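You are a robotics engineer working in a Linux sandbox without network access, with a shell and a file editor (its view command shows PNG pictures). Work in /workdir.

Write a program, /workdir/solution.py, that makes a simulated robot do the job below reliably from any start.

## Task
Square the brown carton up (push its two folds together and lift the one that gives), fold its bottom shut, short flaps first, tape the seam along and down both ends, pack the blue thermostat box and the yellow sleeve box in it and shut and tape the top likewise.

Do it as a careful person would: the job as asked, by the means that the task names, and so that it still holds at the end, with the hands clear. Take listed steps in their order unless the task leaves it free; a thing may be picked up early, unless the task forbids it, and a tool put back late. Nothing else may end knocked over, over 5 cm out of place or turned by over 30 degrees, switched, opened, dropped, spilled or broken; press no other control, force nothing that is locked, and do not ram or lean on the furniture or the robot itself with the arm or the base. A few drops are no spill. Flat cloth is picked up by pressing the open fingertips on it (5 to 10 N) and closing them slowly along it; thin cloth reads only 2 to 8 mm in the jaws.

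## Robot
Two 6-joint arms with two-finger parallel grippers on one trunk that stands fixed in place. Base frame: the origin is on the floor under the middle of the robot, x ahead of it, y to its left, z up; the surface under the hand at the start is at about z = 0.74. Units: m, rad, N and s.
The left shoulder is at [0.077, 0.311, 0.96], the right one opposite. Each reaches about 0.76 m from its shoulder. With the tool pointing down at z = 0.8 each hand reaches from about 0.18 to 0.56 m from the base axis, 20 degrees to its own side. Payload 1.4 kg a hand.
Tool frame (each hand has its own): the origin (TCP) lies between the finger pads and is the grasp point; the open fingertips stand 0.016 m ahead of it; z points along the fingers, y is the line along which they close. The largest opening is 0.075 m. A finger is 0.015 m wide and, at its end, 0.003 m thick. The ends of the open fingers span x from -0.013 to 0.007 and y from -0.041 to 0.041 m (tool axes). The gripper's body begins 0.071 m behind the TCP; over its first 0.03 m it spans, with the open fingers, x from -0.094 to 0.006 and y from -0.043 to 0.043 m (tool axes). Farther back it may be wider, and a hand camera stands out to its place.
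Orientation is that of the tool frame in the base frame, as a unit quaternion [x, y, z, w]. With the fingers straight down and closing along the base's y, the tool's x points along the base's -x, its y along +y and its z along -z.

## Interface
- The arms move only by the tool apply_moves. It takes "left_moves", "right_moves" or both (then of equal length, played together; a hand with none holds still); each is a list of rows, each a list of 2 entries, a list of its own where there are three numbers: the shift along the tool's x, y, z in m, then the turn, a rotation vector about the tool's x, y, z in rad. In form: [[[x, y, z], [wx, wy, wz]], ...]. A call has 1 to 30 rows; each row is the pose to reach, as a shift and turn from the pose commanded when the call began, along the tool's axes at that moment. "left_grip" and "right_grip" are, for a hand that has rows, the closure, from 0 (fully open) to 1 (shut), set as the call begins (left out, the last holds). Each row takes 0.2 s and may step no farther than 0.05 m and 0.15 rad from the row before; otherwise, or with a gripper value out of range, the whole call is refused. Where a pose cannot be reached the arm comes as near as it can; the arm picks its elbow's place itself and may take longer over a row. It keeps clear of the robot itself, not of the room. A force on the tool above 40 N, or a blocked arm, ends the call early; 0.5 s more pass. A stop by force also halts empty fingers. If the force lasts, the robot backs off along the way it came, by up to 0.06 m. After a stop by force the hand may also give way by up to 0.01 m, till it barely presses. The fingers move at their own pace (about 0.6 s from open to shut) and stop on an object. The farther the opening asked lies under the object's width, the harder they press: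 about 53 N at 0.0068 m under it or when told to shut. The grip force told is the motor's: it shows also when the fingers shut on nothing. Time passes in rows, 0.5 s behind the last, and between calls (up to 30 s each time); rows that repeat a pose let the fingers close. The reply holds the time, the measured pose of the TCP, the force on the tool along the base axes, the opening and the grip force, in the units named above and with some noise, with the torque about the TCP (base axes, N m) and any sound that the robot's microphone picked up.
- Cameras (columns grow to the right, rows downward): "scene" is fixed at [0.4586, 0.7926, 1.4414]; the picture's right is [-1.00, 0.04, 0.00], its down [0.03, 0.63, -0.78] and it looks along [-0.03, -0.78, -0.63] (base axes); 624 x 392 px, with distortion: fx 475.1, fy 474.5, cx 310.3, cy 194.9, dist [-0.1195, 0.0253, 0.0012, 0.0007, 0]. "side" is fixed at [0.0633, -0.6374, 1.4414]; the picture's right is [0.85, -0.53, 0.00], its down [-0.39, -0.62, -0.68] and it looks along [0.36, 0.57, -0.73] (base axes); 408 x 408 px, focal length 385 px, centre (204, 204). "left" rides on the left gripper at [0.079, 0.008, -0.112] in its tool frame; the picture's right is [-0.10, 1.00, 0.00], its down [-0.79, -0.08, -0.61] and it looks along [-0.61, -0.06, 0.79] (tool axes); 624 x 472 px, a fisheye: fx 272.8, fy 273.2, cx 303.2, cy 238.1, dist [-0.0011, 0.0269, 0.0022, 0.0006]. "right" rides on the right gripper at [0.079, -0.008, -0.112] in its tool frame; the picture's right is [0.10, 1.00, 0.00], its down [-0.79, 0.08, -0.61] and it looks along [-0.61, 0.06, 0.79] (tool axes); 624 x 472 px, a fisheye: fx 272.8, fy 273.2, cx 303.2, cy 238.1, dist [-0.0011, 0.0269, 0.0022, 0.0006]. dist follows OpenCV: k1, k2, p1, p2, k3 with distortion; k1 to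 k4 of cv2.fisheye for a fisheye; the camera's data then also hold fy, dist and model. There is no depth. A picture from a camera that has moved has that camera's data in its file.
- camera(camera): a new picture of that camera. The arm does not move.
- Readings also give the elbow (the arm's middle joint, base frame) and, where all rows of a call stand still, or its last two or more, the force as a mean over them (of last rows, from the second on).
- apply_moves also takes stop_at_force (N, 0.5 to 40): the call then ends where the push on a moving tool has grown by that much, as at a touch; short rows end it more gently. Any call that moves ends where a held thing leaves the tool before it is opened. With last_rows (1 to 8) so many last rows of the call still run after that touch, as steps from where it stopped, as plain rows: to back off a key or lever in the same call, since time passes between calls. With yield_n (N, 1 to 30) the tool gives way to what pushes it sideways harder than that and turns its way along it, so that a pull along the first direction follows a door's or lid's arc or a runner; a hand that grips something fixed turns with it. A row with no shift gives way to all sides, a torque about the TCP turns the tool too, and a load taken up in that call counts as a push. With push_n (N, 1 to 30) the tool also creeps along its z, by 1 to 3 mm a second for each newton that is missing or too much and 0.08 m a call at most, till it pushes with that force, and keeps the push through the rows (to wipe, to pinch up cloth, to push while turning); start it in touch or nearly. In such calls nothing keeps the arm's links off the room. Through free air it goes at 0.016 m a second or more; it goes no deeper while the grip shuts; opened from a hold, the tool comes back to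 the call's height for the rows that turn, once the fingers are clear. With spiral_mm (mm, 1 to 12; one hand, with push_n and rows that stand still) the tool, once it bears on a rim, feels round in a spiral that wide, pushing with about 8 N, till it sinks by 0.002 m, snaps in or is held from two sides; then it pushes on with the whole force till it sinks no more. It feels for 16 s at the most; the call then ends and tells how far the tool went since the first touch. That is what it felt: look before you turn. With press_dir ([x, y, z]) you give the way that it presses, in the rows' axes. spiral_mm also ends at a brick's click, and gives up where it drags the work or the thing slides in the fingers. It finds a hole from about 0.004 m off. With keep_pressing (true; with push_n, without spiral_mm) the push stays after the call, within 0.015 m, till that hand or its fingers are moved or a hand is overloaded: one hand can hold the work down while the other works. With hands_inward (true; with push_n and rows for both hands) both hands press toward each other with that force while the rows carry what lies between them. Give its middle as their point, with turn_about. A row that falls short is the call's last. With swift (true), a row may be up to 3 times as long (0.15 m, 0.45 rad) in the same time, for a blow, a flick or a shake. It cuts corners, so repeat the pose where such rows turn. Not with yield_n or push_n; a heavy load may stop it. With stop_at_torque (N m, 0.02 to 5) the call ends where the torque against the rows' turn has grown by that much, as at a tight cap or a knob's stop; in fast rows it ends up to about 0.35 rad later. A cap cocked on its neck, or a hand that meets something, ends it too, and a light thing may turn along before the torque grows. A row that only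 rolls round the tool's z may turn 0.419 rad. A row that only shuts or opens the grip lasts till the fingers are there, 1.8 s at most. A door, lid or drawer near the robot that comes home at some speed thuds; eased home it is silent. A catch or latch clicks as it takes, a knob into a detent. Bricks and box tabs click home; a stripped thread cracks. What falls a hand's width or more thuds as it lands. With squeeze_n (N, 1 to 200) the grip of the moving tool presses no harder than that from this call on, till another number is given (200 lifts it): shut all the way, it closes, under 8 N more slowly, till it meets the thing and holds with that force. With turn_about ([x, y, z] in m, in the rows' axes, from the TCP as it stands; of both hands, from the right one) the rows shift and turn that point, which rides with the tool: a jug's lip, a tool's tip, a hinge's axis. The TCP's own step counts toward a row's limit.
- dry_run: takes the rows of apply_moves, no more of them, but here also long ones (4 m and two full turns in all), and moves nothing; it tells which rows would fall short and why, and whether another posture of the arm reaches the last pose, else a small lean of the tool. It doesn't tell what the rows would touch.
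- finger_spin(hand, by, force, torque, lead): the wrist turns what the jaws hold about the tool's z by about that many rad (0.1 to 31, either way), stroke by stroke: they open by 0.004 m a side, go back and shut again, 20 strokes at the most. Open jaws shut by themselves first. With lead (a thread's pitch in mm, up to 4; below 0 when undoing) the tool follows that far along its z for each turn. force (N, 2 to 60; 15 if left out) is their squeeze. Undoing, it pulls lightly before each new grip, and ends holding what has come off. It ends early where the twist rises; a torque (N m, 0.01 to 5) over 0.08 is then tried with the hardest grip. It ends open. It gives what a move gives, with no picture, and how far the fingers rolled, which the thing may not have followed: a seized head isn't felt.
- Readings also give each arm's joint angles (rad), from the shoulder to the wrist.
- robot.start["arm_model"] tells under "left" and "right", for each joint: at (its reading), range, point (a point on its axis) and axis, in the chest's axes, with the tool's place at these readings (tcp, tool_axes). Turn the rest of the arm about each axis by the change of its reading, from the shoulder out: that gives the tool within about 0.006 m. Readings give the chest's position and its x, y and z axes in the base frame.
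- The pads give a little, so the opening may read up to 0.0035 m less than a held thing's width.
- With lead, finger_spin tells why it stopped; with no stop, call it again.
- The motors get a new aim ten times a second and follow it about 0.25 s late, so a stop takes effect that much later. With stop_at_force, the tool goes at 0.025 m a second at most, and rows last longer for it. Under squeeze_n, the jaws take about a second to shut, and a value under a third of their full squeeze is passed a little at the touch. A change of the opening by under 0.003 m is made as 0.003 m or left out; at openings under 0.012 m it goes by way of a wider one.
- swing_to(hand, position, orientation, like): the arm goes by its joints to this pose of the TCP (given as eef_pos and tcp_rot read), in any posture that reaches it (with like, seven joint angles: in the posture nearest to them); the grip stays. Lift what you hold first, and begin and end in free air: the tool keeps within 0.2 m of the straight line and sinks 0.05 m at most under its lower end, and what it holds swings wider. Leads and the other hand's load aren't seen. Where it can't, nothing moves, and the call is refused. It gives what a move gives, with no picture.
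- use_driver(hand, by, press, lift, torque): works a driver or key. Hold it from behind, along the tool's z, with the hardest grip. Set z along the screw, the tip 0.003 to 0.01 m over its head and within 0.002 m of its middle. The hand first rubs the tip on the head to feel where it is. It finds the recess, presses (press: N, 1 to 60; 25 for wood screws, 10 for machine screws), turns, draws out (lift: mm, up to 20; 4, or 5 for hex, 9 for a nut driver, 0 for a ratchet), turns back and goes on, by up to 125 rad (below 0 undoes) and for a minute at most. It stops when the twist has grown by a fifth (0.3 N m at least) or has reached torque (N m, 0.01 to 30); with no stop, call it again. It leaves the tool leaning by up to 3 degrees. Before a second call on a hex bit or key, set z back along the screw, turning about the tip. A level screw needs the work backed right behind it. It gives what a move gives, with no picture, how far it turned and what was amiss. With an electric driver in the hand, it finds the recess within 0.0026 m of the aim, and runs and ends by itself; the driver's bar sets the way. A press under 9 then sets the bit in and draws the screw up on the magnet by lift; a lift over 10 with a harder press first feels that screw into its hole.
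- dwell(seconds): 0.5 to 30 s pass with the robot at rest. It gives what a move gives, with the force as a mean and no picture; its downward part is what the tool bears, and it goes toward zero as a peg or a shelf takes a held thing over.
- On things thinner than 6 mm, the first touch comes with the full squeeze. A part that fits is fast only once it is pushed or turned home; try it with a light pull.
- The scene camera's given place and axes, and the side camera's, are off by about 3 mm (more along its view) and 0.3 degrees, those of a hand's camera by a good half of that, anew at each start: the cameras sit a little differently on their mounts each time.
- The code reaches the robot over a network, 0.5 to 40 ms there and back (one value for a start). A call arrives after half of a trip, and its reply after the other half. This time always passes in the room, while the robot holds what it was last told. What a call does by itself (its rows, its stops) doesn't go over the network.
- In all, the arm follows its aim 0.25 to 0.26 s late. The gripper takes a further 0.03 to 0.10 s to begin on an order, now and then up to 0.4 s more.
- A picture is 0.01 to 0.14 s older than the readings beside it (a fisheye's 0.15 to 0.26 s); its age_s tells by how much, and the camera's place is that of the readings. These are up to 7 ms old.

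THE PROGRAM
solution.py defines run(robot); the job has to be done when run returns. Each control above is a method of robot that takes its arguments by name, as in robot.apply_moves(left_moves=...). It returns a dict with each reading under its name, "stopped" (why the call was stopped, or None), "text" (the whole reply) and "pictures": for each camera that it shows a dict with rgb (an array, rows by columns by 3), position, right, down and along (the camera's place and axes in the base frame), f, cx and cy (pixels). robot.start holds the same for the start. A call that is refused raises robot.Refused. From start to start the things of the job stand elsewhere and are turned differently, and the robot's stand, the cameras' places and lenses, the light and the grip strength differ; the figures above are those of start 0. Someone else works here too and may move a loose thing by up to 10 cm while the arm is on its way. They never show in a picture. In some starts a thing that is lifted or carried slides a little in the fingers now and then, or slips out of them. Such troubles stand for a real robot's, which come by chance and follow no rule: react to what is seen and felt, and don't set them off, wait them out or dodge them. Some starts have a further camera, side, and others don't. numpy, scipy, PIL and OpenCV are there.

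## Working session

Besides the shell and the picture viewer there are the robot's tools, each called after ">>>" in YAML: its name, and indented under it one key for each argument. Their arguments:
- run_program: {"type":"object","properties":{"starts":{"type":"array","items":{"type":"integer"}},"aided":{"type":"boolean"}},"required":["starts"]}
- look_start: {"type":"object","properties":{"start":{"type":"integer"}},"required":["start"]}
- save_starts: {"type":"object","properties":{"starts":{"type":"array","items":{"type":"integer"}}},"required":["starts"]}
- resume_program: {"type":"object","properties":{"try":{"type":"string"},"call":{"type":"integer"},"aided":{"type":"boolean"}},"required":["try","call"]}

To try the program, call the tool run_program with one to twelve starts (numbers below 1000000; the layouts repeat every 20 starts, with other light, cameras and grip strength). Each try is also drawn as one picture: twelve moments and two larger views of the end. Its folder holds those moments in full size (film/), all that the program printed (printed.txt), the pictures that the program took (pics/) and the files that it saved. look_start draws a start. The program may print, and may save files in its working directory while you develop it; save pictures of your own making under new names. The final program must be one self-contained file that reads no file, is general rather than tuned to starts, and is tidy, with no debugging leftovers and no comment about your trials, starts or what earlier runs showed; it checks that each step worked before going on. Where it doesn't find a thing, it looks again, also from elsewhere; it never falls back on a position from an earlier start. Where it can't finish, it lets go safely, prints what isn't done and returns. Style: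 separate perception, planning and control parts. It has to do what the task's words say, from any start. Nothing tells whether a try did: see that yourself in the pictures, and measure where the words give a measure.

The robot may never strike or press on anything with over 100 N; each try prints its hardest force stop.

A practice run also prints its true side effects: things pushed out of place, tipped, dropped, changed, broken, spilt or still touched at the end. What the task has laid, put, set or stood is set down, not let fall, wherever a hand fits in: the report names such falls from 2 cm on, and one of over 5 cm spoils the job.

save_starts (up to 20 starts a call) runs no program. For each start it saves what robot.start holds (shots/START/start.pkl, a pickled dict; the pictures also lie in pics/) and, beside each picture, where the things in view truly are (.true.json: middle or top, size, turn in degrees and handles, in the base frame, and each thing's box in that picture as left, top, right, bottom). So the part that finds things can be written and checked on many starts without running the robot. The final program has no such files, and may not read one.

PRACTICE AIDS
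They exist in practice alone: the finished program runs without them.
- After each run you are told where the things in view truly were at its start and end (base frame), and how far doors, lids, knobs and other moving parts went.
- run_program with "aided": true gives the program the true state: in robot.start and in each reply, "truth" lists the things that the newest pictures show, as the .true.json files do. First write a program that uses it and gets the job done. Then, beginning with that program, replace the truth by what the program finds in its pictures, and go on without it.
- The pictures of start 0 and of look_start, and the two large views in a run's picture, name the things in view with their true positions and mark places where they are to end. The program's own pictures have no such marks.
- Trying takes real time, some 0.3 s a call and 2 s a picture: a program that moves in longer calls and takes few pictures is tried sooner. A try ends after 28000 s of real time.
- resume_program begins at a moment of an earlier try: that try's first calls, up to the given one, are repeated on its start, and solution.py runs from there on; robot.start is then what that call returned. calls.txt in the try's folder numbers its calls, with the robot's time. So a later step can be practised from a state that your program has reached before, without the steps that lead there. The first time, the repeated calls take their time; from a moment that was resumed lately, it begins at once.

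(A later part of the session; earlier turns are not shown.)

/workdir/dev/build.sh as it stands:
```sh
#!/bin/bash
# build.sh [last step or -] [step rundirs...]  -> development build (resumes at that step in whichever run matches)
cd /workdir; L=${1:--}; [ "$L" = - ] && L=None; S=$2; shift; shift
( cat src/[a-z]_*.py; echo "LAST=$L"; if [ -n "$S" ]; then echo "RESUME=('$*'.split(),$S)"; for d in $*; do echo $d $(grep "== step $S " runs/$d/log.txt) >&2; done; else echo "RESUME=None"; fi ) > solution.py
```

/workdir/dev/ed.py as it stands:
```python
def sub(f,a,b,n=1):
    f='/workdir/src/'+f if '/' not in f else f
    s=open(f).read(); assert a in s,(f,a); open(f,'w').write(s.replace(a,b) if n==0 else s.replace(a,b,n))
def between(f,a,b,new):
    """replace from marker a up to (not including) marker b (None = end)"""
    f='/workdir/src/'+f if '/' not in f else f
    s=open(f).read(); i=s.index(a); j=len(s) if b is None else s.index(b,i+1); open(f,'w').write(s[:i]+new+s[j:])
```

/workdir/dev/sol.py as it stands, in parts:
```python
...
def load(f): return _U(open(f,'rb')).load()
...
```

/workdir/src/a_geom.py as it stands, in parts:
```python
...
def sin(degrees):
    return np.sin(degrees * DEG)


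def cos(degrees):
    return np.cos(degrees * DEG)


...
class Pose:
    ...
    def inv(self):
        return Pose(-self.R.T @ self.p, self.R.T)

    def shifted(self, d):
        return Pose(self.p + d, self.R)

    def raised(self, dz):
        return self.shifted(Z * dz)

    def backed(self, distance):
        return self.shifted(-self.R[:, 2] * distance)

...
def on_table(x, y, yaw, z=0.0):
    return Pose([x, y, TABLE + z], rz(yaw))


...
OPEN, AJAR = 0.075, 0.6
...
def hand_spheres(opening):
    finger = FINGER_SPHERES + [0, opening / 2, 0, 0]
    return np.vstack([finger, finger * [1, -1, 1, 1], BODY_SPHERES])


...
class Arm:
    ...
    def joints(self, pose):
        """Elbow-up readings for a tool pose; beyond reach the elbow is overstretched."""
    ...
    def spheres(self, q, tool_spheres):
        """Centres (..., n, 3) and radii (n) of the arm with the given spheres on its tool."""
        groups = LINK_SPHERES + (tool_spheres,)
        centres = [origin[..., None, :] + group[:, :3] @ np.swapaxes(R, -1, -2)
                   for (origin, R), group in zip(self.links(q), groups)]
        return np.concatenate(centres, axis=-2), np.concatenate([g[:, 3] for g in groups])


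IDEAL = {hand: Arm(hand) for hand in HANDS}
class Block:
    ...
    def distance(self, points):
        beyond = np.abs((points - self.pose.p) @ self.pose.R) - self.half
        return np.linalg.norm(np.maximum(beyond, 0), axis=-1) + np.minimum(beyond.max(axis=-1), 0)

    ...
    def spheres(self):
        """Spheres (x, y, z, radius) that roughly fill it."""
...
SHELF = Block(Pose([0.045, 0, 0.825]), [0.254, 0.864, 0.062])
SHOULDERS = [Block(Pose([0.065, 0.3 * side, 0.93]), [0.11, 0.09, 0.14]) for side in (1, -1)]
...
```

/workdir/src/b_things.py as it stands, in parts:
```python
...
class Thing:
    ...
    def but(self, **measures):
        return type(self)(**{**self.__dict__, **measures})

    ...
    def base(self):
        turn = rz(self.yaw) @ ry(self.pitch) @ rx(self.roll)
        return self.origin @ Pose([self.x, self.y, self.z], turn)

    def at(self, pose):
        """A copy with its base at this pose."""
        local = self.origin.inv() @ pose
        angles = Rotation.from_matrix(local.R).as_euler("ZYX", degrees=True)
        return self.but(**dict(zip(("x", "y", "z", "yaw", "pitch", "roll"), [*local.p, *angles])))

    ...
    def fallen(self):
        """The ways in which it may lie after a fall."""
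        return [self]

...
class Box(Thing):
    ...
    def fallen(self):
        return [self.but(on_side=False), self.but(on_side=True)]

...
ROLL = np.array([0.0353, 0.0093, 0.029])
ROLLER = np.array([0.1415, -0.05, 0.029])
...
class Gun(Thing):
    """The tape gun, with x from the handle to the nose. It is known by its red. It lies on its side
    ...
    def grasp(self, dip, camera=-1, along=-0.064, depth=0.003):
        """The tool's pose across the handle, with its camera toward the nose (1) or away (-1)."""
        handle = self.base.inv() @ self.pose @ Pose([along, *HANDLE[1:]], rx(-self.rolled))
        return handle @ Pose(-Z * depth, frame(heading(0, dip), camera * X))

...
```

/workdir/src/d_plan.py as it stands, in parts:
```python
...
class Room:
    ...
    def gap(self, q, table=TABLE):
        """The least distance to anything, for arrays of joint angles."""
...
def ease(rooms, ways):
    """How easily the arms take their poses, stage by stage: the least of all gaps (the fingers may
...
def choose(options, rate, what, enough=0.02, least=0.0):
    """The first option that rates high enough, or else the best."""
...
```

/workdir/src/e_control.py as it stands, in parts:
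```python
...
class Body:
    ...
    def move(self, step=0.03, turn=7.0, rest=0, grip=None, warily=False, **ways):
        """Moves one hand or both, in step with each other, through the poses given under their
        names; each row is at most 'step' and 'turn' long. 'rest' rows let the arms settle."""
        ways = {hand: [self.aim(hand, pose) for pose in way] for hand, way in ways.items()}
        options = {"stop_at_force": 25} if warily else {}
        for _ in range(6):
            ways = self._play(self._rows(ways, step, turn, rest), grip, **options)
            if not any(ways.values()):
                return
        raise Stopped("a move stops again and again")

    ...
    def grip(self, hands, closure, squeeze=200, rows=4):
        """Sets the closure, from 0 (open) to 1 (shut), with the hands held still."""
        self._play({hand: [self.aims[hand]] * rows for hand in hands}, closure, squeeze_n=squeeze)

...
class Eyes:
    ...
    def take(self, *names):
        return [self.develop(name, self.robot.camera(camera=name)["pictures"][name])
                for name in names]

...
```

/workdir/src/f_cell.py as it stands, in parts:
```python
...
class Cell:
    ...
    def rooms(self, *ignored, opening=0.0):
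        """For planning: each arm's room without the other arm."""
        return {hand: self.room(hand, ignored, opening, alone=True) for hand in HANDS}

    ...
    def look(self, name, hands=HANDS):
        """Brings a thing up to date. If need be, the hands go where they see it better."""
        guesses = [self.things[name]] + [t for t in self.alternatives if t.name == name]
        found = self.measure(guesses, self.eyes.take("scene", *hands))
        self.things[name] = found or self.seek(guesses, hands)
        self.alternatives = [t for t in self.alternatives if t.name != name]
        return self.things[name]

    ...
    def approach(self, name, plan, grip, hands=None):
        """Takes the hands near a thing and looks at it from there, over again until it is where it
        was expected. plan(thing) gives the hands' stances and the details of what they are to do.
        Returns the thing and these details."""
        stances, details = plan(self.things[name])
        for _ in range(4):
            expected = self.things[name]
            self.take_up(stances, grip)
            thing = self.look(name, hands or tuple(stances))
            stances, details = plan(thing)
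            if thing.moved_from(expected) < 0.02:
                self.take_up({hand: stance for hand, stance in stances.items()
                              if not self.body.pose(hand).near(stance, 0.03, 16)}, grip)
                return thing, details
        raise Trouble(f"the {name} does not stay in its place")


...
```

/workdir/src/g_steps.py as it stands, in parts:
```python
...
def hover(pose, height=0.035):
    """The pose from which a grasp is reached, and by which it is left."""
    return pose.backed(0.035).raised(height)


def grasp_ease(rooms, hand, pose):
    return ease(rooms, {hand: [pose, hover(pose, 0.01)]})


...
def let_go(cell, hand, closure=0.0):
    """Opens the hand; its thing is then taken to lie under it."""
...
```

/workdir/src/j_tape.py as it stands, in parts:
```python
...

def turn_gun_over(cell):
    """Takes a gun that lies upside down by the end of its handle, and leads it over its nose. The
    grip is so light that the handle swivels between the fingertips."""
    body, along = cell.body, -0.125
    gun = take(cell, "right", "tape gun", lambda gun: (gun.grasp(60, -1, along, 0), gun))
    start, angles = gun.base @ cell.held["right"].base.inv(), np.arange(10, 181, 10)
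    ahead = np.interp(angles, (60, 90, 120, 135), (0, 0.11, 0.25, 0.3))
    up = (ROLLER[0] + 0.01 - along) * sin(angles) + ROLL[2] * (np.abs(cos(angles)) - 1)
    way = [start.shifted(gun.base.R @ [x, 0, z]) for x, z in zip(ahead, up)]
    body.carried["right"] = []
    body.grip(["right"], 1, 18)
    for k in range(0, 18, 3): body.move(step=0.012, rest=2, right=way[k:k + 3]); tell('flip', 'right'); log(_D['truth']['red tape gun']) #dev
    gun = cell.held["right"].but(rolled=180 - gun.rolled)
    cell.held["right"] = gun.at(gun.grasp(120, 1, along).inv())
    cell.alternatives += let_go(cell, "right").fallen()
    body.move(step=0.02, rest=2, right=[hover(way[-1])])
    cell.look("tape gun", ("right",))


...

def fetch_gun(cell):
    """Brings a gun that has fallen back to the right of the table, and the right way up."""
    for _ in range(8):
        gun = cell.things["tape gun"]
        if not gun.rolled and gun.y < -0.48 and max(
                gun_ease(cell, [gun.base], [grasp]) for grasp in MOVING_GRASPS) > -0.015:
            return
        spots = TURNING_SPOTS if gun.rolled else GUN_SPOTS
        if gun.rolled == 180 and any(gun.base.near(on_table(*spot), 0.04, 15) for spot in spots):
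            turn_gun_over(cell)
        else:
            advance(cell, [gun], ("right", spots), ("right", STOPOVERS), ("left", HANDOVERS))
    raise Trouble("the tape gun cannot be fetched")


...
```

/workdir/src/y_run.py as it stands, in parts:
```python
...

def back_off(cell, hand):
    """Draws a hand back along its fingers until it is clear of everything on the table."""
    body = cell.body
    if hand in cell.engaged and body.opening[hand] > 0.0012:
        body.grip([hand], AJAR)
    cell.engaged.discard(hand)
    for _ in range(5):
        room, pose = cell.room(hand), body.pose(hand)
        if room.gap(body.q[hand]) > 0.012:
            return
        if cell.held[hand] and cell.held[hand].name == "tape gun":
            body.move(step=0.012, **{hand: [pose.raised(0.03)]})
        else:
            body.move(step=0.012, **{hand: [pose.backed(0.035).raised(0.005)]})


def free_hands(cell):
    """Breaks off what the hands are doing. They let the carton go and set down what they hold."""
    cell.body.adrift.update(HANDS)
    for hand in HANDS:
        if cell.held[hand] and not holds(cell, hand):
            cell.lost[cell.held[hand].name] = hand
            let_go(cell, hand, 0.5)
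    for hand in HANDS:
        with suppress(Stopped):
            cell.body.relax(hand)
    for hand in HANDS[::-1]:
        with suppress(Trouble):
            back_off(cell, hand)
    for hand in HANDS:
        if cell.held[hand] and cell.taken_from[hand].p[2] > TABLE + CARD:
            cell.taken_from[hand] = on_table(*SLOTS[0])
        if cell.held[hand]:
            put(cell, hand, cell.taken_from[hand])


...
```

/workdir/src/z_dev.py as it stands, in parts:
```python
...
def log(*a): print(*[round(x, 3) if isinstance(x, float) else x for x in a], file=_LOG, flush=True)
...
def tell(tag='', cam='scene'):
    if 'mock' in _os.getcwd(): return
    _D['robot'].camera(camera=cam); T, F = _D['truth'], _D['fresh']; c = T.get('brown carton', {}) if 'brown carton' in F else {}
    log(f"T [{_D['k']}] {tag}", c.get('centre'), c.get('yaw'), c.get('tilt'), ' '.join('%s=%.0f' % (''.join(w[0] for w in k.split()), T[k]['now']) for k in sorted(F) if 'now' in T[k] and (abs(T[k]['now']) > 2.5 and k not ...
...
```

```bash
cd /workdir && dev/sp <<E
cell=load('/workdir/runs/083_start20/step4.pkl')[0]; rooms=cell.rooms('tape gun',opening=.075)
J=np.loadtxt('/workdir/runs/083_start20/joints.txt')
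g=lambda k,h: J[(J[:,0]==k)&(J[:,1]==h)][0][9:15]
for k in (59,69,88):
    q=g(k,1); C,R=IDEAL['right'].spheres(q,hand_spheres(.075)); print(q,rooms['right'].gap(q),C[-1],(SHELF.distance(C)-R).min(),(SHOULDERS[1].distance(C)-R)[18:].min())
gun=cell.things['tape gun']; print(gun.x,gun.y,gun.yaw,grasp_ease(rooms,'right',gun.base@gun.grasp(60,-1,-.125,0)))
E
```

```text
[-0.67  -0.077  2.69   0.007  1.627  0.119] 0.0025327731671695337 [ 0.162 -0.364  0.88 ] 0.0025327731671695337 0.024932003644495732
[-0.63  -0.503  2.595  0.522  1.642  0.147] -0.005851198297669603 [ 0.135 -0.335  0.958] 0.048777080652973516 -0.005851198297669603
[-0.635 -0.503  2.62   0.49   1.646  0.143] -0.007015069096541083 [ 0.134 -0.335  0.952] 0.04624703624892766 -0.007015069096541083
0.36994012341235905 -0.550488348491818 -44.752631171143605 -0.02032397267342743
```

```bash
cd /workdir && python3 - <<'E'
exec(open('dev/ed.py').read())
between('j_tape.py','def turn_gun_over','def fetch_gun','''HANDLE_END = -0.125
GUN_SPOTS = list(product((0.42, 0.36), (-0.6, -0.55), (20, 45, -20)))
TURNING_SPOTS = [(0.34, -0.56, -75)]
STOPOVERS = list(product((0.38,), (-0.55,), (-90, 90, -120, 120)))


def plan_turning_over(cell, gun):
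    """A grasp, and the poses in which the hand leads the gun over its nose without turning."""
    angles, rooms = np.arange(0, 181, 15), cell.rooms("tape gun", opening=OPEN)
    ahead = np.interp(angles, (60, 90, 120, 135), (0, 0.11, 0.25, 0.3))
    up = (ROLLER[0] + 0.01 - HANDLE_END) * sin(angles) + ROLL[2] * (np.abs(cos(angles)) - 1)
    grasps = [gun.grasp(dip, -1, HANDLE_END, 0) for dip in (60, 55, 66, 50)]
    options = [(grasp, [gun.base @ grasp.shifted([x, 0, z]) for x, z in zip(ahead, up)])
               for grasp in grasps]
    return choose(options, lambda o: ease(rooms, {"right": o[1]}), "turn the tape gun over")


def turn_gun_over(cell):
    """Takes a gun that lies upside down by the end of its handle, so lightly that it swivels
    between the fingertips."""
    body, way = cell.body, take(cell, "right", "tape gun", lambda g: plan_turning_over(cell, g))
    body.carried["right"] = []
    body.grip(["right"], 1, 18)
    for k in range(1, 13, 2): body.move(step=0.012, rest=2, right=way[k:k + 2]); tell('flip', 'right'); t = _D['truth']['red tape gun']; log(t['centre'], t['handles'], t['tilt']) #dev
    gun = cell.held["right"].but(rolled=180 - cell.held["right"].rolled)
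    cell.held["right"] = gun.at(gun.grasp(120, 1, HANDLE_END).inv())
    cell.alternatives += let_go(cell, "right").fallen()
    body.move(step=0.02, rest=2, right=[hover(way[-1])])
    cell.look("tape gun", ("right",))


''')
sub('j_tape.py','on_table(*spot), 0.04, 15)','on_table(*spot), 0.02, 8)')
sub('e_control.py','for _ in range(6):','for _ in range(4):')
between('y_run.py','def back_off','def free_hands','''def back_off(cell, hand):
    """Draws a hand back, as far as may be along its fingers, until it is clear of everything."""
    body = cell.body
    if hand in cell.engaged and body.opening[hand] > 0.0012:
        body.grip([hand], AJAR)
    cell.engaged.discard(hand)
    for _ in range(5):
        room, pose = cell.room(hand), body.pose(hand)
        if room.gap(body.q[hand]) > 0.012:
            return
        ways = [pose.backed(0.035).raised(0.005), pose.backed(0.02).raised(0.02), pose.raised(0.03)]
        if cell.held[hand] and cell.held[hand].name == "tape gun":
            ways.reverse()
        rooms = {hand: cell.room(hand, cell.things)}
        body.move(step=0.012, **{hand: [choose(
            ways, lambda way: ease(rooms, {hand: [way]}), "draw back", 0.008, -1)]})


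''')
E
dev/build.sh 6; dev/sp <<E
cell=load('/workdir/runs/083_start20/step4.pkl')[0]
for s in [(.34,-.56,-75),(.34,-.53,-75),(.36,-.55,-70),(.32,-.54,-75),(.36,-.54,-82)]:
    print(s); plan_turning_over(cell,Gun(x=s[0],y=s[1],yaw=s[2],rolled=180))
E
```

```text
(0.34, -0.56, -75)
choose turn the tape gun over  0.041
(0.34, -0.53, -75)
choose turn the tape gun over  0.014
(0.36, -0.55, -70)
choose turn the tape gun over  0.03
(0.32, -0.54, -75)
choose turn the tape gun over  0.021
(0.36, -0.54, -82)
choose turn the tape gun over  0.024
```

```bash
cd /workdir && ls src dev && wc -l src/*.py && cat src/x_exp.py && cat dev/build.sh && ls runs | tail -20
```

```text
dev:
build.sh
calfit.py
cam.py
camfits.pkl
cl
col.py
crop.sh
ctl.py
ed.py
exp1.py
exp10.py
exp11.py
exp12.py
exp13.py
exp14.py
exp15.py
exp16.py
exp17.py
exp18.py
exp19.py
exp2.py
exp20.py
exp21.py
exp22.py
exp23.py
exp24.py
exp25.py
exp3.py
exp4.py
exp5.py
exp5b.py
exp6.py
exp7.py
exp8.py
exp9.py
fake.py
gun.py
kin.py
layouts.json
lg
lg.sh
lib.py
mk.sh
mock.py
mock2.py
mock3.py
mock_extra.py
mont.py
old_t_cal.py
opt_tape.py
pv
py
rec.py
show.sh
sm
sol.py
sp
sq.py
t.py

src:
a_geom.py
b_things.py
c_see.py
d_plan.py
e_control.py
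f_cell.py
g_steps.py
h_carton.py
i_flaps.py
j_tape.py
x_exp.py
y_run.py
z_dev.py
   319 src/a_geom.py
   268 src/b_things.py
   379 src/c_see.py
   148 src/d_plan.py
   163 src/e_control.py
   147 src/f_cell.py
   286 src/g_steps.py
   397 src/h_carton.py
   169 src/i_flaps.py
   340 src/j_tape.py
    12 src/x_exp.py
    93 src/y_run.py
    87 src/z_dev.py
  2808 total

def gt():
    t=_D['truth']['red tape gun']; log('GUN', t['centre'], t['yaw'], t['tilt'], 'red tape gun' in _D['fresh'], 'believed', cell_g())
def clear_the_table(cell):
    global cell_g
    cell_g=lambda: [round(getattr(cell.things['tape gun'],k),3) for k in ('x','y','yaw','rolled')]
    cell.rest('left')
    move_thing(cell,'right','tape gun',TURNING_SPOTS); gt()
def slide_into_place(cell):
    turn_gun_over(cell); gt()
def square_up(cell):
    fetch_gun(cell); gt()
#!/bin/bash
# build.sh [last step or -] [step rundirs...]  -> development build (resumes at that step in whichever run matches)
cd /workdir; L=${1:--}; [ "$L" = - ] && L=None; S=$2; shift; shift
( cat src/[a-z]_*.py; echo "LAST=$L"; if [ -n "$S" ]; then echo "RESUME=('$*'.split(),$S)"; for d in $*; do echo $d $(grep "== step $S " runs/$d/log.txt) >&2; done; else echo "RESUME=None"; fi ) > solution.py
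075_start3
075_start6
075_start8
076_start1
077_start1
078_start10
078_start11
078_start4
078_start9
079_start0
079_start2
079_start4
079_start5
080_start2
081_start12
081_start16
081_start17
081_start7
082_start13
083_start20
```

```bash
cd /workdir && cat src/j_tape.py src/y_run.py src/z_dev.py
```

```text
# ---------------------------------------------------------------------------------------------
# The job: tape
# ---------------------------------------------------------------------------------------------

# The gun is moved with the camera toward its handle's end, and used with it toward the nose.
MOVING_GRASPS = [Gun().grasp(dip) for dip in (62, 52, 42)]
WORKING_GRASP = Gun().grasp(76, camera=1, depth=0.005)


def gun_ease(cell, places, grasps):
    rooms = cell.rooms("tape gun", opening=OPEN)
    return min(grasp_ease(rooms, "right", place @ grasp) for place, grasp in product(places, grasps))


def move_gun(cell, place):
    def plan(gun):
        return choose(MOVING_GRASPS, lambda grasp: gun_ease(cell, [gun.base, place], [grasp]),
                      "move the tape gun", 0.01, -0.03), place

    take(cell, "right", "tape gun", plan)
    start, grasp = cell.taken_from["right"], cell.held["right"].base.inv()
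    cell.body.move(step=0.012, turn=4, rest=2, right=[
        start.toward(place, share).raised(0.014) @ grasp for share in np.linspace(0, 1, 4)])
    set_down(cell, "right", place)


HANDLE_END = -0.125
GUN_SPOTS = list(product((0.42, 0.36), (-0.6, -0.55), (20, 45, -20)))
TURNING_SPOTS = [(0.34, -0.56, -75)]
STOPOVERS = list(product((0.38,), (-0.55,), (-90, 90, -120, 120)))


def plan_turning_over(cell, gun):
    """A grasp, and the poses in which the hand leads the gun over its nose without turning."""
    angles, rooms = np.arange(0, 181, 15), cell.rooms("tape gun", opening=OPEN)
    ahead = np.interp(angles, (60, 90, 120, 135), (0, 0.11, 0.25, 0.3))
    up = (ROLLER[0] + 0.01 - HANDLE_END) * sin(angles) + ROLL[2] * (np.abs(cos(angles)) - 1)
    grasps = [gun.grasp(dip, -1, HANDLE_END, 0) for dip in (60, 55, 66, 50)]
    options = [(grasp, [gun.base @ grasp.shifted([x, 0, z]) for x, z in zip(ahead, up)])
               for grasp in grasps]
    return choose(options, lambda o: ease(rooms, {"right": o[1]}), "turn the tape gun over")


def turn_gun_over(cell):
    """Takes a gun that lies upside down by the end of its handle, so lightly that it swivels
    between the fingertips."""
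    body, way = cell.body, take(cell, "right", "tape gun", lambda g: plan_turning_over(cell, g))
    body.carried["right"] = []
    body.grip(["right"], 1, 18)
    for k in range(1, 13, 2): body.move(step=0.012, rest=2, right=way[k:k + 2]); tell('flip', 'right'); t = _D['truth']['red tape gun']; log(t['centre'], t['handles'], t['tilt']) #dev
    gun = cell.held["right"].but(rolled=180 - cell.held["right"].rolled)
    cell.held["right"] = gun.at(gun.grasp(120, 1, HANDLE_END).inv())
    cell.alternatives += let_go(cell, "right").fallen()
    body.move(step=0.02, rest=2, right=[hover(way[-1])])
    cell.look("tape gun", ("right",))


def fetch_gun(cell):
    """Brings a gun that has fallen back to the right of the table, and the right way up."""
    for _ in range(8):
        gun = cell.things["tape gun"]
        if not gun.rolled and gun.y < -0.48 and max(
                gun_ease(cell, [gun.base], [grasp]) for grasp in MOVING_GRASPS) > -0.015:
            return
        spots = TURNING_SPOTS if gun.rolled else GUN_SPOTS
        if gun.rolled == 180 and any(gun.base.near(on_table(*spot), 0.02, 8) for spot in spots):
            turn_gun_over(cell)
        else:
            advance(cell, [gun], ("right", spots), ("right", STOPOVERS), ("left", HANDOVERS))
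    raise Trouble("the tape gun cannot be fetched")


def out_of_the_way(place):
    """Whether the gun leaves room there for a hand beside the flat carton."""
    return (place @ ROLL)[1] < -0.545


def lay_gun_ready(cell):
    """Turns the gun on the table until the hand can take it the way that it is used."""
    cell.look("tape gun", ("right",))
    fetch_gun(cell)
    for _ in range(3):
        gun = cell.things["tape gun"]
        if out_of_the_way(gun.base) and gun_ease(cell, [gun.base], [WORKING_GRASP]) > 0.01:
            return
        spots = product(np.arange(0.36, 0.5, 0.03), np.arange(-0.64, -0.5, 0.03), (35, 45, 55))
        spots = sorted(spots, key=lambda s: np.hypot(s[0] - gun.x, s[1] - gun.y) + 0.001 * s[2])
        places = filter(out_of_the_way, (on_table(*spot) for spot in spots))
        move_gun(cell, choose(places, lambda place: gun_ease(
            cell, [place], [MOVING_GRASPS[0], WORKING_GRASP]), "turn the tape gun"))
    raise Trouble("the tape gun does not lie so that it can be used")


def put_gun_back(cell):
    """Lays the gun where it was found or, if that is at the end of the reach, a little nearer."""
    if "tape gun" not in cell.homes:
        return
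    fetch_gun(cell)
    home = cell.homes["tape gun"]
    nearer = (home @ Pose(R=rz(-10))).shifted([-0.016, 0.016, 0])
    place = choose((home.toward(nearer, share) for share in (0, 0.5, 1)),
                   lambda p: gun_ease(cell, [p], MOVING_GRASPS[:1]), "put the gun back", 0.005, -1)
    for allowed in (0.012, 0.015, 0.02):
        if cell.things["tape gun"].base.near(place, allowed, 10):
            return
        move_gun(cell, place)
    raise Trouble("the tape gun is not back in its place")


# The roller's path, as (along the seam, above the rim, lean of the gun, push along, push down).
END, TOP, DEPTH = LENGTH / 2 + CARD + 0.012, CARD / 2 + 0.012, 0.05
WAITING = (-END - 0.04, 0.02, 10, 0, 0)
ONTO_FIRST_END = [(-END - 0.025, -DEPTH, 10, 0, 0), (-END, -DEPTH, 10, 0, 0), (-END, -DEPTH, 10, 5, 0)]
UP_FIRST_END = [(-END, -0.005, 10, 5, 0)]
FIRST_HALF = [(-END, 0.01, 10, 3, 0), (-0.113, 0.024, 10, 2, 0), (-0.097, 0.024, 10, 0, 0),
              (-0.092, TOP, 10, 1, 4), (-0.04, TOP, 0, 1, 4), (0, TOP, -5, 1, 4)]
SECOND_HALF = [(0.04, TOP, 15, 0, 4), (0.095, TOP, 49, 0, 4), (0.105, TOP, 49, 0, 3),
               (0.117, TOP, 49, 0, 0), (END + 0.005, 0.006, 49, 0, 0), (END + 0.003, -0.005, 49, 0, 0),
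               (END, -0.008, 49, -4, 0), (END, -DEPTH, 49, -4, 0)]
CUTTING = [(END, -DEPTH, 31, -4, 0)]
LEAVING = [(END + 0.02, -0.04, 27, 0, 0), (END + 0.025, 0, 12, 0, 0), (END + 0.02, 0.04, 3, 0, 0)]
NOSE_DOWN = np.array([[0, 0, -1.0], [0, -1, 0], [-1, 0, 0]])


def roller_way(carton, held, path):
    """The right hand's poses that take the roller of the gun it holds along a path."""
    rim, way = carton.rim, []
    for y, z, lean, along, down in path:
        R, roller = rim.R @ rx(-lean) @ NOSE_DOWN, rim @ [0, y, z]
        pose = Pose(roller - R @ ROLLER, R) @ held.base.inv()
        way.append(Press(pose, rim.R @ [0, along, -down], roller))
    return way


def holding(carton, azimuth, height, force=0.0):
    """The left fingers' sloping edge across the seam, ahead of the roller."""
    R, point = carton.rim.R @ frame(heading(azimuth, 56), Z), carton.rim @ [0, 0.06, height]
    return Press(Pose(point - R @ (BAR_TIP + BAR_HEEL) / 2, R), -force * Z, point)


def keeping(carton, azimuth, height, force=0.0):
    """The left fingertip on the far flap, beside the roller's path."""
    R = carton.rim.R @ frame(heading(azimuth, 47), Z)
    return pressing(carton.rim @ [0.056, 0.072, height], R, -force * Z)


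def taping_styles(cell, carton):
    """How easy it is to tape a carton, and the best styles of holding and of keeping it."""
    held = Gun(origin=Pose()).at(WORKING_GRASP.inv())
    rooms = {"left": cell.room("left", ["carton"], 0.0, alone=True),
             "right": cell.room("right", ["carton"], 0.022, held, alone=True)}
    first = roller_way(carton, held, [WAITING, ONTO_FIRST_END[0], FIRST_HALF[-2]])
    last = roller_way(carton, held, [*SECOND_HALF[:2], SECOND_HALF[4], SECOND_HALF[-1], *LEAVING])
    hold = max((ease(rooms, {"right": first, "left": [holding(carton, style, height)
                                                      for height in (0.075, 0, 0)]}), style)
               for style in range(-163, -145, 3))
    keep = max((ease(rooms, {"right": last, "left": [keeping(carton, style, 0)] * len(last)}), style)
               for style in range(-154, -133, 4))
    return min(hold[0], keep[0]), hold[1], keep[1]


def taping_place(cell, pitch):
    carton = cell.things["carton"].but(near=CREASED, far=CREASED)
    rooms = cell.rooms("carton")

    def there(spot):
        return drawn_back(cell, carton.at(on_table(*spot)), 0.01)

    def rate(spot):
        leaving = [flap_grip(there(spot), "left", CREASED, pitch, back=back) for back in (0, 0.06)]
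        return min(taping_styles(cell, there(spot))[0], ease(rooms, {"left": leaving}))

    spots = product((0.395, 0.41), (-0.1, -0.08, -0.12, -0.14), (39, 42, 36, 33, 30))
    return there(choose(spots, rate, "tape the carton", 0.019, -0.012)).base


def hold_flaps_shut(cell):
    """Presses both long flaps down with the left hand. Returns the styles of taping."""
    def plan(carton):
        _, hold, keep = taping_styles(cell, carton)
        log('styles', _, hold, keep) #dev
        return {"left": holding(carton, hold, 0.085)}, (hold, keep)

    carton, (hold, keep) = cell.approach("carton", plan, 1, HANDS)
    stages = ((0.065, 0), (0.05, 2), (0.035, 6), (0.02, 10), (0.002, 13))
    way = [holding(carton, hold, *stage) for stage in stages]
    cell.engaged.add("left")
    cell.things["carton"] = carton.but(**dict.fromkeys(FLAPS, 90.0))
    cell.body.move(step=0.008, rest=3, left=way)
    log('held', cell.body.pose("left").p - way[-1].p) #dev
    if abs(cell.body.pose("left").p[2] - way[-1].p[2]) > 0.025:
        raise Trouble("the long flaps have not gone down flat")
    cell.look("carton")
    return hold, keep


def lay_tape(cell, hold, keep):
    """Rolls the tape up one end, along the seam and down the other end, and cuts it there."""
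    body, carton = cell.body, cell.things["carton"]
    cell.travel("right", roller_way(carton, cell.held["right"], [WAITING])[0])
    held = feel_and_look(cell, "right")

    def roll(path, step=0.005, rest=0):
        body.heard = ""
        body.move(step=step, turn=3, rest=rest, right=roller_way(carton, held, path))
        tell_gun(carton, path[-1]) #dev
        return body.heard

    roll([WAITING] + ONTO_FIRST_END[:1], 0.015)
    roll(ONTO_FIRST_END[1:], rest=3)
    if "rip" not in roll(UP_FIRST_END):
        raise Trouble("the tape does not catch on the carton")
    roll(FIRST_HALF, 0.006)
    body.move(step=0.012, rest=2, left=[holding(carton, hold, height) for height in (0.002, 0.025)] + [
        keeping(carton, keep, *stage) for stage in ((0.025, 0), (0.003, 0), (0.003, 10))])
    roll(SECOND_HALF[:2])
    roll(SECOND_HALF[2:])
    if "snap" not in roll(CUTTING, rest=3):
        raise Trouble("the tape has not been cut")
    body.move(step=0.015, right=roller_way(carton, held, LEAVING))
    body.move(step=0.015, left=[keeping(carton, keep, 0.003),
                                keeping(carton, keep, 0.04).shifted(0.02 * carton.rim.R[:, 0])])
    cell.engaged.discard("left")


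def inspect_tape(cell):
    rim = cell.things["carton"].rim
    pictures = []
    for hand in HANDS:
        end = rim @ [0, SIDE[hand] * LENGTH / 2, 0]
        with suppress(Trouble):
            pictures += cell.view(hand, end, rim @ [0, SIDE[hand] * 0.29, 0.11],
                                  near=0.14, far=0.32, steepness=15)
    pictures += cell.eyes.take(*cell.eyes.fixed)
    cell.things["carton"] = cell.measure([cell.things["carton"]], pictures) or cell.things["carton"]


def tape_seam(cell):
    lay_gun_ready(cell)
    hold, keep = hold_flaps_shut(cell)
    place = take(cell, "right", "tape gun", lambda gun: (WORKING_GRASP, gun.base))
    lift(cell, "right", 0.045)
    lay_tape(cell, hold, keep)
    put(cell, "right", place)
    inspect_tape(cell)


# ---------------------------------------------------------------------------------------------
# The job: packing
# ---------------------------------------------------------------------------------------------

def floor(cell):
    """The height of what the next box is set on."""
    return 2 * CARD + len(cell.packed) * BOX_SIZE[2]


def way_in(carton, height, across=0.0):
    """The left hand's poses down into the carton. It is as long as the carton, so it goes in
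    upright and along the seam."""
    return [carton.base @ Pose([across, -0.003, z], rz(-90) @ ry(-tilt) @ DOWN)
            for z, tilt in ((0.24, 14), (0.16, 5), (0.11, 0), (height, 0))]


def go_over_carton(cell, grip=None):
    carton, ways = cell.approach("carton", lambda c: from_first({"left": way_in(c, 0.04)}), grip, HANDS)
    if any(cell.barred("left", cell.body.arms["left"].joints(pose)) for pose in ways["left"]):
        cell.rest("right")
    return carton


def find_inside(cell, box):
    """The box as it lies in the carton, if the left hand sees it there from above."""
    pictures = cell.eyes.take("left")
    guess = box.at(cell.things["carton"].base @ Pose(Z * floor(cell), rz(90)))
    guess, scores = search(guess, pictures, 0.05, 50)
    log('inside', scores) #dev
    return cell.measure([guess], pictures, 0.01, 5) or guess if scores[0] > 0.25 else None


def take_from_inside(cell, name):
    """Lifts a box that has fallen into the carton. Returns whether the fingers have got it."""
    carton, box = go_over_carton(cell, 0.05), cell.things[name]
    across = (carton.base.inv() @ box.base).p[0]
    if abs(across) > 0.025:
        return False
    way = way_in(carton, floor(cell) + 0.038, np.clip(across, -0.015, 0.015))
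    cell.body.move(step=0.008, rest=2, left=way)
    grasp = box.base.inv() @ way[-1]
    got = close_on(cell, "left", name, Pose(grasp.p * [1, 0, 1], rz(180) @ DOWN))
    cell.body.move(step=0.012, rest=2, left=way[2::-1])
    return got


def plan_packing(cell, box):
    rooms = cell.rooms(box.name, opening=OPEN)
    return choose(box.grasps((0,), (0,)), lambda grasp: ease(rooms, {"left": [box.base @ grasp]}),
                  f"take the {box.name}"), None


def lower_into_carton(cell):
    """Sets the box in the left hand down in the middle of the carton, on the one before."""
    carton = go_over_carton(cell)
    lowest = feel_and_look(cell, "left").blocks()[0].corners()[:, 2].max()
    way = way_in(carton, floor(cell) + lowest - 0.002)
    cell.body.move(step=0.012, rest=3, left=way)
    tell('in') #dev
    if cell.body.pose("left").p[2] > way[-1].p[2] + 0.018:
        raise Trouble("a box does not go down into the carton")
    box = let_go(cell, "left", 0.12)
    cell.body.move(step=0.015, rest=2, left=way[2::-1])
    tell('out', 'left'); log(_D['truth'].get(box.name)) #dev
    if not find_inside(cell, box):
        cell.lost[box.name] = "left"
        raise Trouble(f"the {box.name} is not to be seen in the carton")


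def pack_box(cell, name):
    if cell.things[name].z > 0:
        take_from_inside(cell, name)
    else:
        if cell.things[name].on_side or not possible(plan_packing, cell, cell.things[name]):
            shift(cell, x=0.365, y=-0.1, yaw=5.0)
            clear_the_table(cell)
        shift(cell, **PACKING_PLACE)
        middle = cell.things["carton"].rim.p
        cell.go_to_view("right", middle, middle + [0, -0.4, 0.22], near=0.38, far=0.5, steepness=20)
        take(cell, "left", name, lambda box: plan_packing(cell, box))
        lift(cell, "left", 0.035)
    if cell.held["left"]:
        lower_into_carton(cell)
    cell.packed.append(cell.things.pop(name).name)


def pack(cell):
    """Packs the nearer box first, so that none is carried over the other."""
    boxes = [cell.things[name] for name in BOXES if name not in cell.packed]
    for box in sorted(boxes, key=lambda box: (box.z == 0, box.x)):
        pack_box(cell, box.name)


# ---------------------------------------------------------------------------------------------
# The job: its order, and what is done when a step fails
# ---------------------------------------------------------------------------------------------

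def back_off(cell, hand):
    """Draws a hand back, as far as may be along its fingers, until it is clear of everything."""
    body = cell.body
    if hand in cell.engaged and body.opening[hand] > 0.0012:
        body.grip([hand], AJAR)
    cell.engaged.discard(hand)
    for _ in range(5):
        room, pose = cell.room(hand), body.pose(hand)
        if room.gap(body.q[hand]) > 0.012:
            return
        ways = [pose.backed(0.035).raised(0.005), pose.backed(0.02).raised(0.02), pose.raised(0.03)]
        if cell.held[hand] and cell.held[hand].name == "tape gun":
            ways.reverse()
        rooms = {hand: cell.room(hand, cell.things)}
        body.move(step=0.012, **{hand: [choose(
            ways, lambda way: ease(rooms, {hand: [way]}), "draw back", 0.008, -1)]})


def free_hands(cell):
    """Breaks off what the hands are doing. They let the carton go and set down what they hold."""
    cell.body.adrift.update(HANDS)
    for hand in HANDS:
        if cell.held[hand] and not holds(cell, hand):
            cell.lost[cell.held[hand].name] = hand
            let_go(cell, hand, 0.5)
    for hand in HANDS:
        with suppress(Stopped):
            cell.body.relax(hand)
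    for hand in HANDS[::-1]:
        with suppress(Trouble):
            back_off(cell, hand)
    for hand in HANDS:
        if cell.held[hand] and cell.taken_from[hand].p[2] > TABLE + CARD:
            cell.taken_from[hand] = on_table(*SLOTS[0])
        if cell.held[hand]:
            put(cell, hand, cell.taken_from[hand])


def find_lost(cell, name, hand):
    thing, found = cell.things[name], None
    cell.unknown = [UNKNOWN]
    if name in BOXES and cell.things["carton"].upright:
        go_over_carton(cell, 0.12)
        found = find_inside(cell, thing)
    cell.things[name] = found or cell.seek(thing.fallen(), (hand,), 0.2, 180)
    cell.unknown = []


def recover(cell):
    """Frees the hands and finds out how things stand."""
    touched = bool(cell.engaged) or any(thing.name == "carton" for thing in cell.alternatives)
    free_hands(cell)
    if touched:
        cell.expect(cell.things["carton"].sprung(), *cell.alternatives)
        cell.rest(*HANDS)
        cell.look("carton")
    for name in list(cell.lost):
        find_lost(cell, name, cell.lost[name])
        del cell.lost[name]


def clear_hands(cell):
    cell.rest(*HANDS)


STEPS = [survey, calibrate, find_things, clear_the_table, slide_into_place, square_up,
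         stand_bottom_up, crease_short_flaps, fold_flaps, tape_seam, turn_over, pack,
         crease_short_flaps, fold_flaps, tape_seam, put_gun_back, clear_hands]
ATTEMPTS = 4


def do_step(cell, step):
    for attempt in range(ATTEMPTS):
        try:
            if attempt:
                recover(cell)
            return step(cell)
        except Trouble as trouble:
            log('!! retry', trouble) #dev
            if attempt == ATTEMPTS - 1:
                raise


def run(robot):
    cell = Cell(robot)
    for step in STEPS:
        do_step(cell, step)


# ---- development harness
import pickle as _pk, time as _time, traceback as _tb, os as _os
np.set_printoptions(precision=3, suppress=True, linewidth=170, legacy='1.25')
_LOG = open('log.txt', 'w'); _JL = open('joints.txt', 'w'); _D = dict(k=0, truth={}, fresh=set(), t0=_time.time(), nfit=0, clock=0)
def log(*a): print(*[round(x, 3) if isinstance(x, float) else x for x in a], file=_LOG, flush=True)
class _Robot:
    def __init__(s, r): s._r = r; s.Refused = r.Refused; s.start = r.start; _note(r.start)
    def __getattr__(s, name):
        def call(**a):
            _D['k'] += 1; r = getattr(s._r, name)(**a)
            if name != 'camera': _D['fresh'] = set(); _D['clock'] = r.get('clock', 0)
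            else: r['pictures'][a['camera']]['call'] = _D['k']
            _note(r); return r
        return call
def _note(r):
    for t in r.get('truth') or []:
        n = t['name'].replace('brown carton ', ''); _D['truth'][n] = t; _D['fresh'].add(n)
def log_move(body, rows, r):
    o = f" [{_D['k']}] t={r.get('clock', 0):.0f}"
    for h in rows:
        a, m = body.aims[h], body.readings[h]
        if h + '_moment' in r and 'mock' not in _os.getcwd(): print(_D['k'], int(h == 'right'), int(bool(body.carried[h])), *IDEAL[h].joints(a), *body.q[h], *r[h + '_wrist_force'], *r[h + '_moment'], file=_JL, flush=True)
        o += f" {h[0]} {body.pose(h).p} e{np.round((m.p - a.p) * 1e3)} {a.apart(m)[1]:.1f}d F{np.round(r[h + '_wrist_force'])} w{body.opening[h]:.3f}"
    log(o)
    extra = [l for l in r['text'].split('\n') if l and not l.startswith(('clock', 'left_', 'right_', 'chest', 'left joints', 'right joints', 'stops so far'))]
    if extra: log('   TEXT', str(extra)[:200])
def _true(thing):
    T, F = _D['truth'], _D['fresh']
    if thing.name != 'carton':
        n = 'red tape gun' if thing.name == 'tape gun' else thing.name
        if n not in F: return ''
        t = T[n]; c = thing.base @ (Z * t['size'][2] / 2); o = f"err {np.round((c - t['centre']) * 1e3)} yaw {wrap(thing.base.yaw - t['yaw'], 180):.1f} tilt {t['tilt']}"
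        if 'handles' in t: o += f" handle {np.round((thing.base @ [-.0933, -.017, .029] - t['handles'][0]) * 1e3)}"
        return o
    W = {k: w.p for k, (_, w) in thing.walls().items()}; o = ''
    for n in ('brown carton', 'back wall', 'left wall', 'right wall'):
        if n in F:
            c = np.array(T[n]['centre']); k = min(W, key=lambda k: np.linalg.norm(W[k] - c)); o += f" {k[0]}{np.round((W[k] - c) * 1e3).astype(int)}"
    return o + ' | ' + ' '.join('%s=%.0f' % (''.join(w[0] for w in k.split()), T[k]['now']) for k in sorted(F) if 'now' in T[k] and (abs(T[k]['now']) > 4 and k not in ('back wall', 'right wall')))
def tell(tag='', cam='scene'):
    if 'mock' in _os.getcwd(): return
    _D['robot'].camera(camera=cam); T, F = _D['truth'], _D['fresh']; c = T.get('brown carton', {}) if 'brown carton' in F else {}
    log(f"T [{_D['k']}] {tag}", c.get('centre'), c.get('yaw'), c.get('tilt'), ' '.join('%s=%.0f' % (''.join(w[0] for w in k.split()), T[k]['now']) for k in sorted(F) if 'now' in T[k] and (abs(T[k]['now']) > 2.5 and k not in ('back wall',))))
def tell_gun(carton, stage):
    if 'mock' in _os.getcwd(): return
    tell(stage); T = _D['truth']; t = T['red tape gun']
    if 'red tape gun' not in _D['fresh']: return
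    c = np.array(t['centre']); d = c - t['handles'][0]; Q = Q0 = carton.rim.R @ rx(-stage[2]) @ NOSE_DOWN
    for _ in range(3): Q = from_rotvec(np.cross(unit(Q @ [.0933, .017, 0]), unit(d))) @ Q
    w = [np.array(T[k]['centre']) for k in ('left wall', 'right wall')]; m = carton.rim.inv() @ np.mean(w, axis=0)
    log('   roller', np.round((carton.rim.inv() @ (c + Q @ [.1415, -.05, 0])) * 1e3), 'tilt', np.round(carton.rim.R.T @ to_rotvec(Q @ Q0.T) / DEG, 1), 'carton', np.round((m + Z * HEIGHT / 2) * 1e3))
def log_fit(fit):
    t = fit.thing; _D['nfit'] += 1
    log(f"# [{_D['k']}] fit{_D['nfit']} {t.name[:6]} q={fit.quality:.2f}", ' '.join(f"{p.name[:2]}{m}/{s}" for p, m, s in zip(fit.pictures, fit.match, fit.seen)),
        ' '.join(f"{k}={getattr(t, k):.3f}" if k in 'xyz' else f"{k}={getattr(t, k):.0f}" for k in fit.names), f"sd{max(fit.errors.get('x', 0), fit.errors.get('y', 0)) * 1e3:.1f}", _true(t))
    pics = [dict(name=p.name, data={k: v for k, v in p.data.items() if k != 'rgb'}, camera=p.camera, doubt=p.doubt, spheres=p.spheres, screens=p.screens, usable=np.packbits(p.usable > .5)) for p in fit.pictures]
    _dump(dict(thing=t, guess=fit.guess, doubts=dict(zip(fit.names, fit.scale)), pics=pics, cameras=fit.cameras, truth={k: _D['truth'][k] for k in _D['fresh']}), 'fit%d.pkl' % _D['nfit'])
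class _P(_pk.Pickler):
    def persistent_id(s, o):
        if isinstance(o, _Robot): return 'robot'
        if isinstance(o, type) and globals().get(o.__name__) is o and o.__module__ == Pose.__module__: return o.__name__
        if o is IDEAL['left']: return 'left'
        if o is IDEAL['right']: return 'right'
class _U(_pk.Unpickler):
    def persistent_load(s, n): return _D.get('robot') if n == 'robot' else IDEAL[n] if n in IDEAL else globals()[n]
def _dump(o, f):
    with open(f, 'wb') as h: _P(h).dump(o)
def run(robot):
    robot = _D['robot'] = _Robot(robot); first = 0
    if RESUME:
        r = robot._r.dwell(seconds=0.5); q = np.delete(r['left_joint angles'] + r['right_joint angles'], [2, 9]); first = RESUME[1]
        cell, _D['k'], _D['truth'] = min((_U(open('/workdir/runs/%s/step%d.pkl' % (d, first), 'rb')).load() for d in RESUME[0]),
                                         key=lambda c: np.abs(np.r_[c[0].body.q['left'], c[0].body.q['right']] - q).sum()); _D['k'] += 1
        cell.__dict__ = {**Cell(_pk.load(open('/workdir/shots/0/start.pkl', 'rb')) and type('R', (), dict(start=_pk.load(open('/workdir/shots/0/start.pkl', 'rb'))))).__dict__, **cell.__dict__}
    else: cell = Cell(robot)
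    for i, step in enumerate(STEPS + [None]):
        if i < first: continue
        _dump((cell, _D['k'], _D['truth']), 'step%d.pkl' % i)
        log(f"== step {i} {getattr(step, '__name__', 'end')} at call {_D['k']} t={_D['clock']:.0f} real={_time.time() - _D['t0']:.0f}")
        if step is None or i == LAST: break
        try: do_step(cell, step) if 'do_step' in globals() else step(cell)
        except Exception as e:
            log('!!', repr(e), '' if isinstance(e, Trouble) else _tb.format_exc()); print('failed in', step.__name__, repr(e)[:100]); break
    if 'mock' not in _os.getcwd():
        for c in ('scene', 'left', 'right'): robot.camera(camera=c)
```

>>> run_program:
  starts: [20]
  aided: true

```text
start 20: the program ran to its end; ended at 159 s after 98 calls; force stops 0; side effects: tape gun on the floor; picture: runs/084_start20/film.png
truly, at the start (base frame, m): brown carton middle [0.388, -0.127, 0.742], turned -91.0 degrees; blue thermostat box middle [0.464, 0.097, 0.76], turned -64.0 degrees; brown carton inside top [0.344, -0.127, 0.818], turned -91.0 degrees; yellow sleeve box middle [0.576, 0.274, 0.76], turned 14.0 degrees; brown carton left wall middle [0.389, -0.097, 0.748], turned to 2.0 degrees (shut 90.0, open 0.0); brown carton left bottom flap middle [0.304, -0.096, 0.748], turned to 0.0 degrees (shut 90.0, open 0.0); brown carton front bottom flap middle [0.3, -0.126, 0.742], turned to 0.0 degrees (shut 90.0, open 0.0); brown carton back wall middle [0.387, -0.277, 0.751], turned to 178.0 degrees (shut 90.0, open 0.0); brown carton back bottom flap middle [0.298, -0.276, 0.751], turned to 0.0 degrees (shut 90.0, open 0.0); brown carton left top flap middle [0.474, -0.098, 0.748], turned to 0.0 degrees (shut 90.0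, open 0.0); brown carton front top flap middle [0.477, -0.128, 0.742], turned to 0.0 degrees (shut 90.0, open 0.0); brown carton right wall middle [0.387, -0.308, 0.744], turned to 2.0 degrees (shut 90.0, open 0.0); brown carton right bottom flap middle [0.302, -0.306, 0.744], turned to -0.0 degrees (shut 90.0, open 0.0); brown carton back top flap middle [0.476, -0.278, 0.751], turned to 0.0 degrees (shut 90.0, open 0.0); leaflet middle [0.754, -0.216, 0.873], turned -107.0 degrees
truly, at the end (base frame, m): brown carton middle [0.388, -0.127, 0.742], turned -91.0 degrees; blue thermostat box middle [0.464, 0.097, 0.76], turned -64.0 degrees; brown carton inside top [0.344, -0.127, 0.818], turned -91.0 degrees; yellow sleeve box middle [0.576, 0.274, 0.76], turned 14.0 degrees
truly, parts that move: brown carton left wall turns from 90 (shut) to 0 (open) degrees: 2 at the start, 2 to 2 on the way, 2 at the end; brown carton left bottom flap turns from 90 (shut) to 0 (open) degrees: 0 at the start, 0 to 0 on the way, 0 at the end; brown carton front bottom flap turns from 90 (shut) to 0 (open) degrees: 0 at the start, 0 to 0 on the way, 0 at the end; brown carton back wall turns from 90 (shut) to 0 (open) degrees: 178 at the start, 178 to 178 on the way, 178 at the end; brown carton back bottom flap turns from 90 (shut) to 0 (open) degrees: 0 at the start, 0 to 0 on the way, 0 at the end; brown carton left top flap turns from 90 (shut) to 0 (open) degrees: 0 at the start, 0 to 0 on the way, 0 at the end; brown carton front top flap turns from 90 (shut) to 0 (open) degrees: 0 at the start, 0 to 0 on the way, 0 at the end; brown carton right wall turns from 90 (shut) to 0 (open) degrees: 2 at the start, 2 to 2 on the way, 2 at the end
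failed in slide_into_place Trouble('the arms have no room to turn the tape gun over')
```

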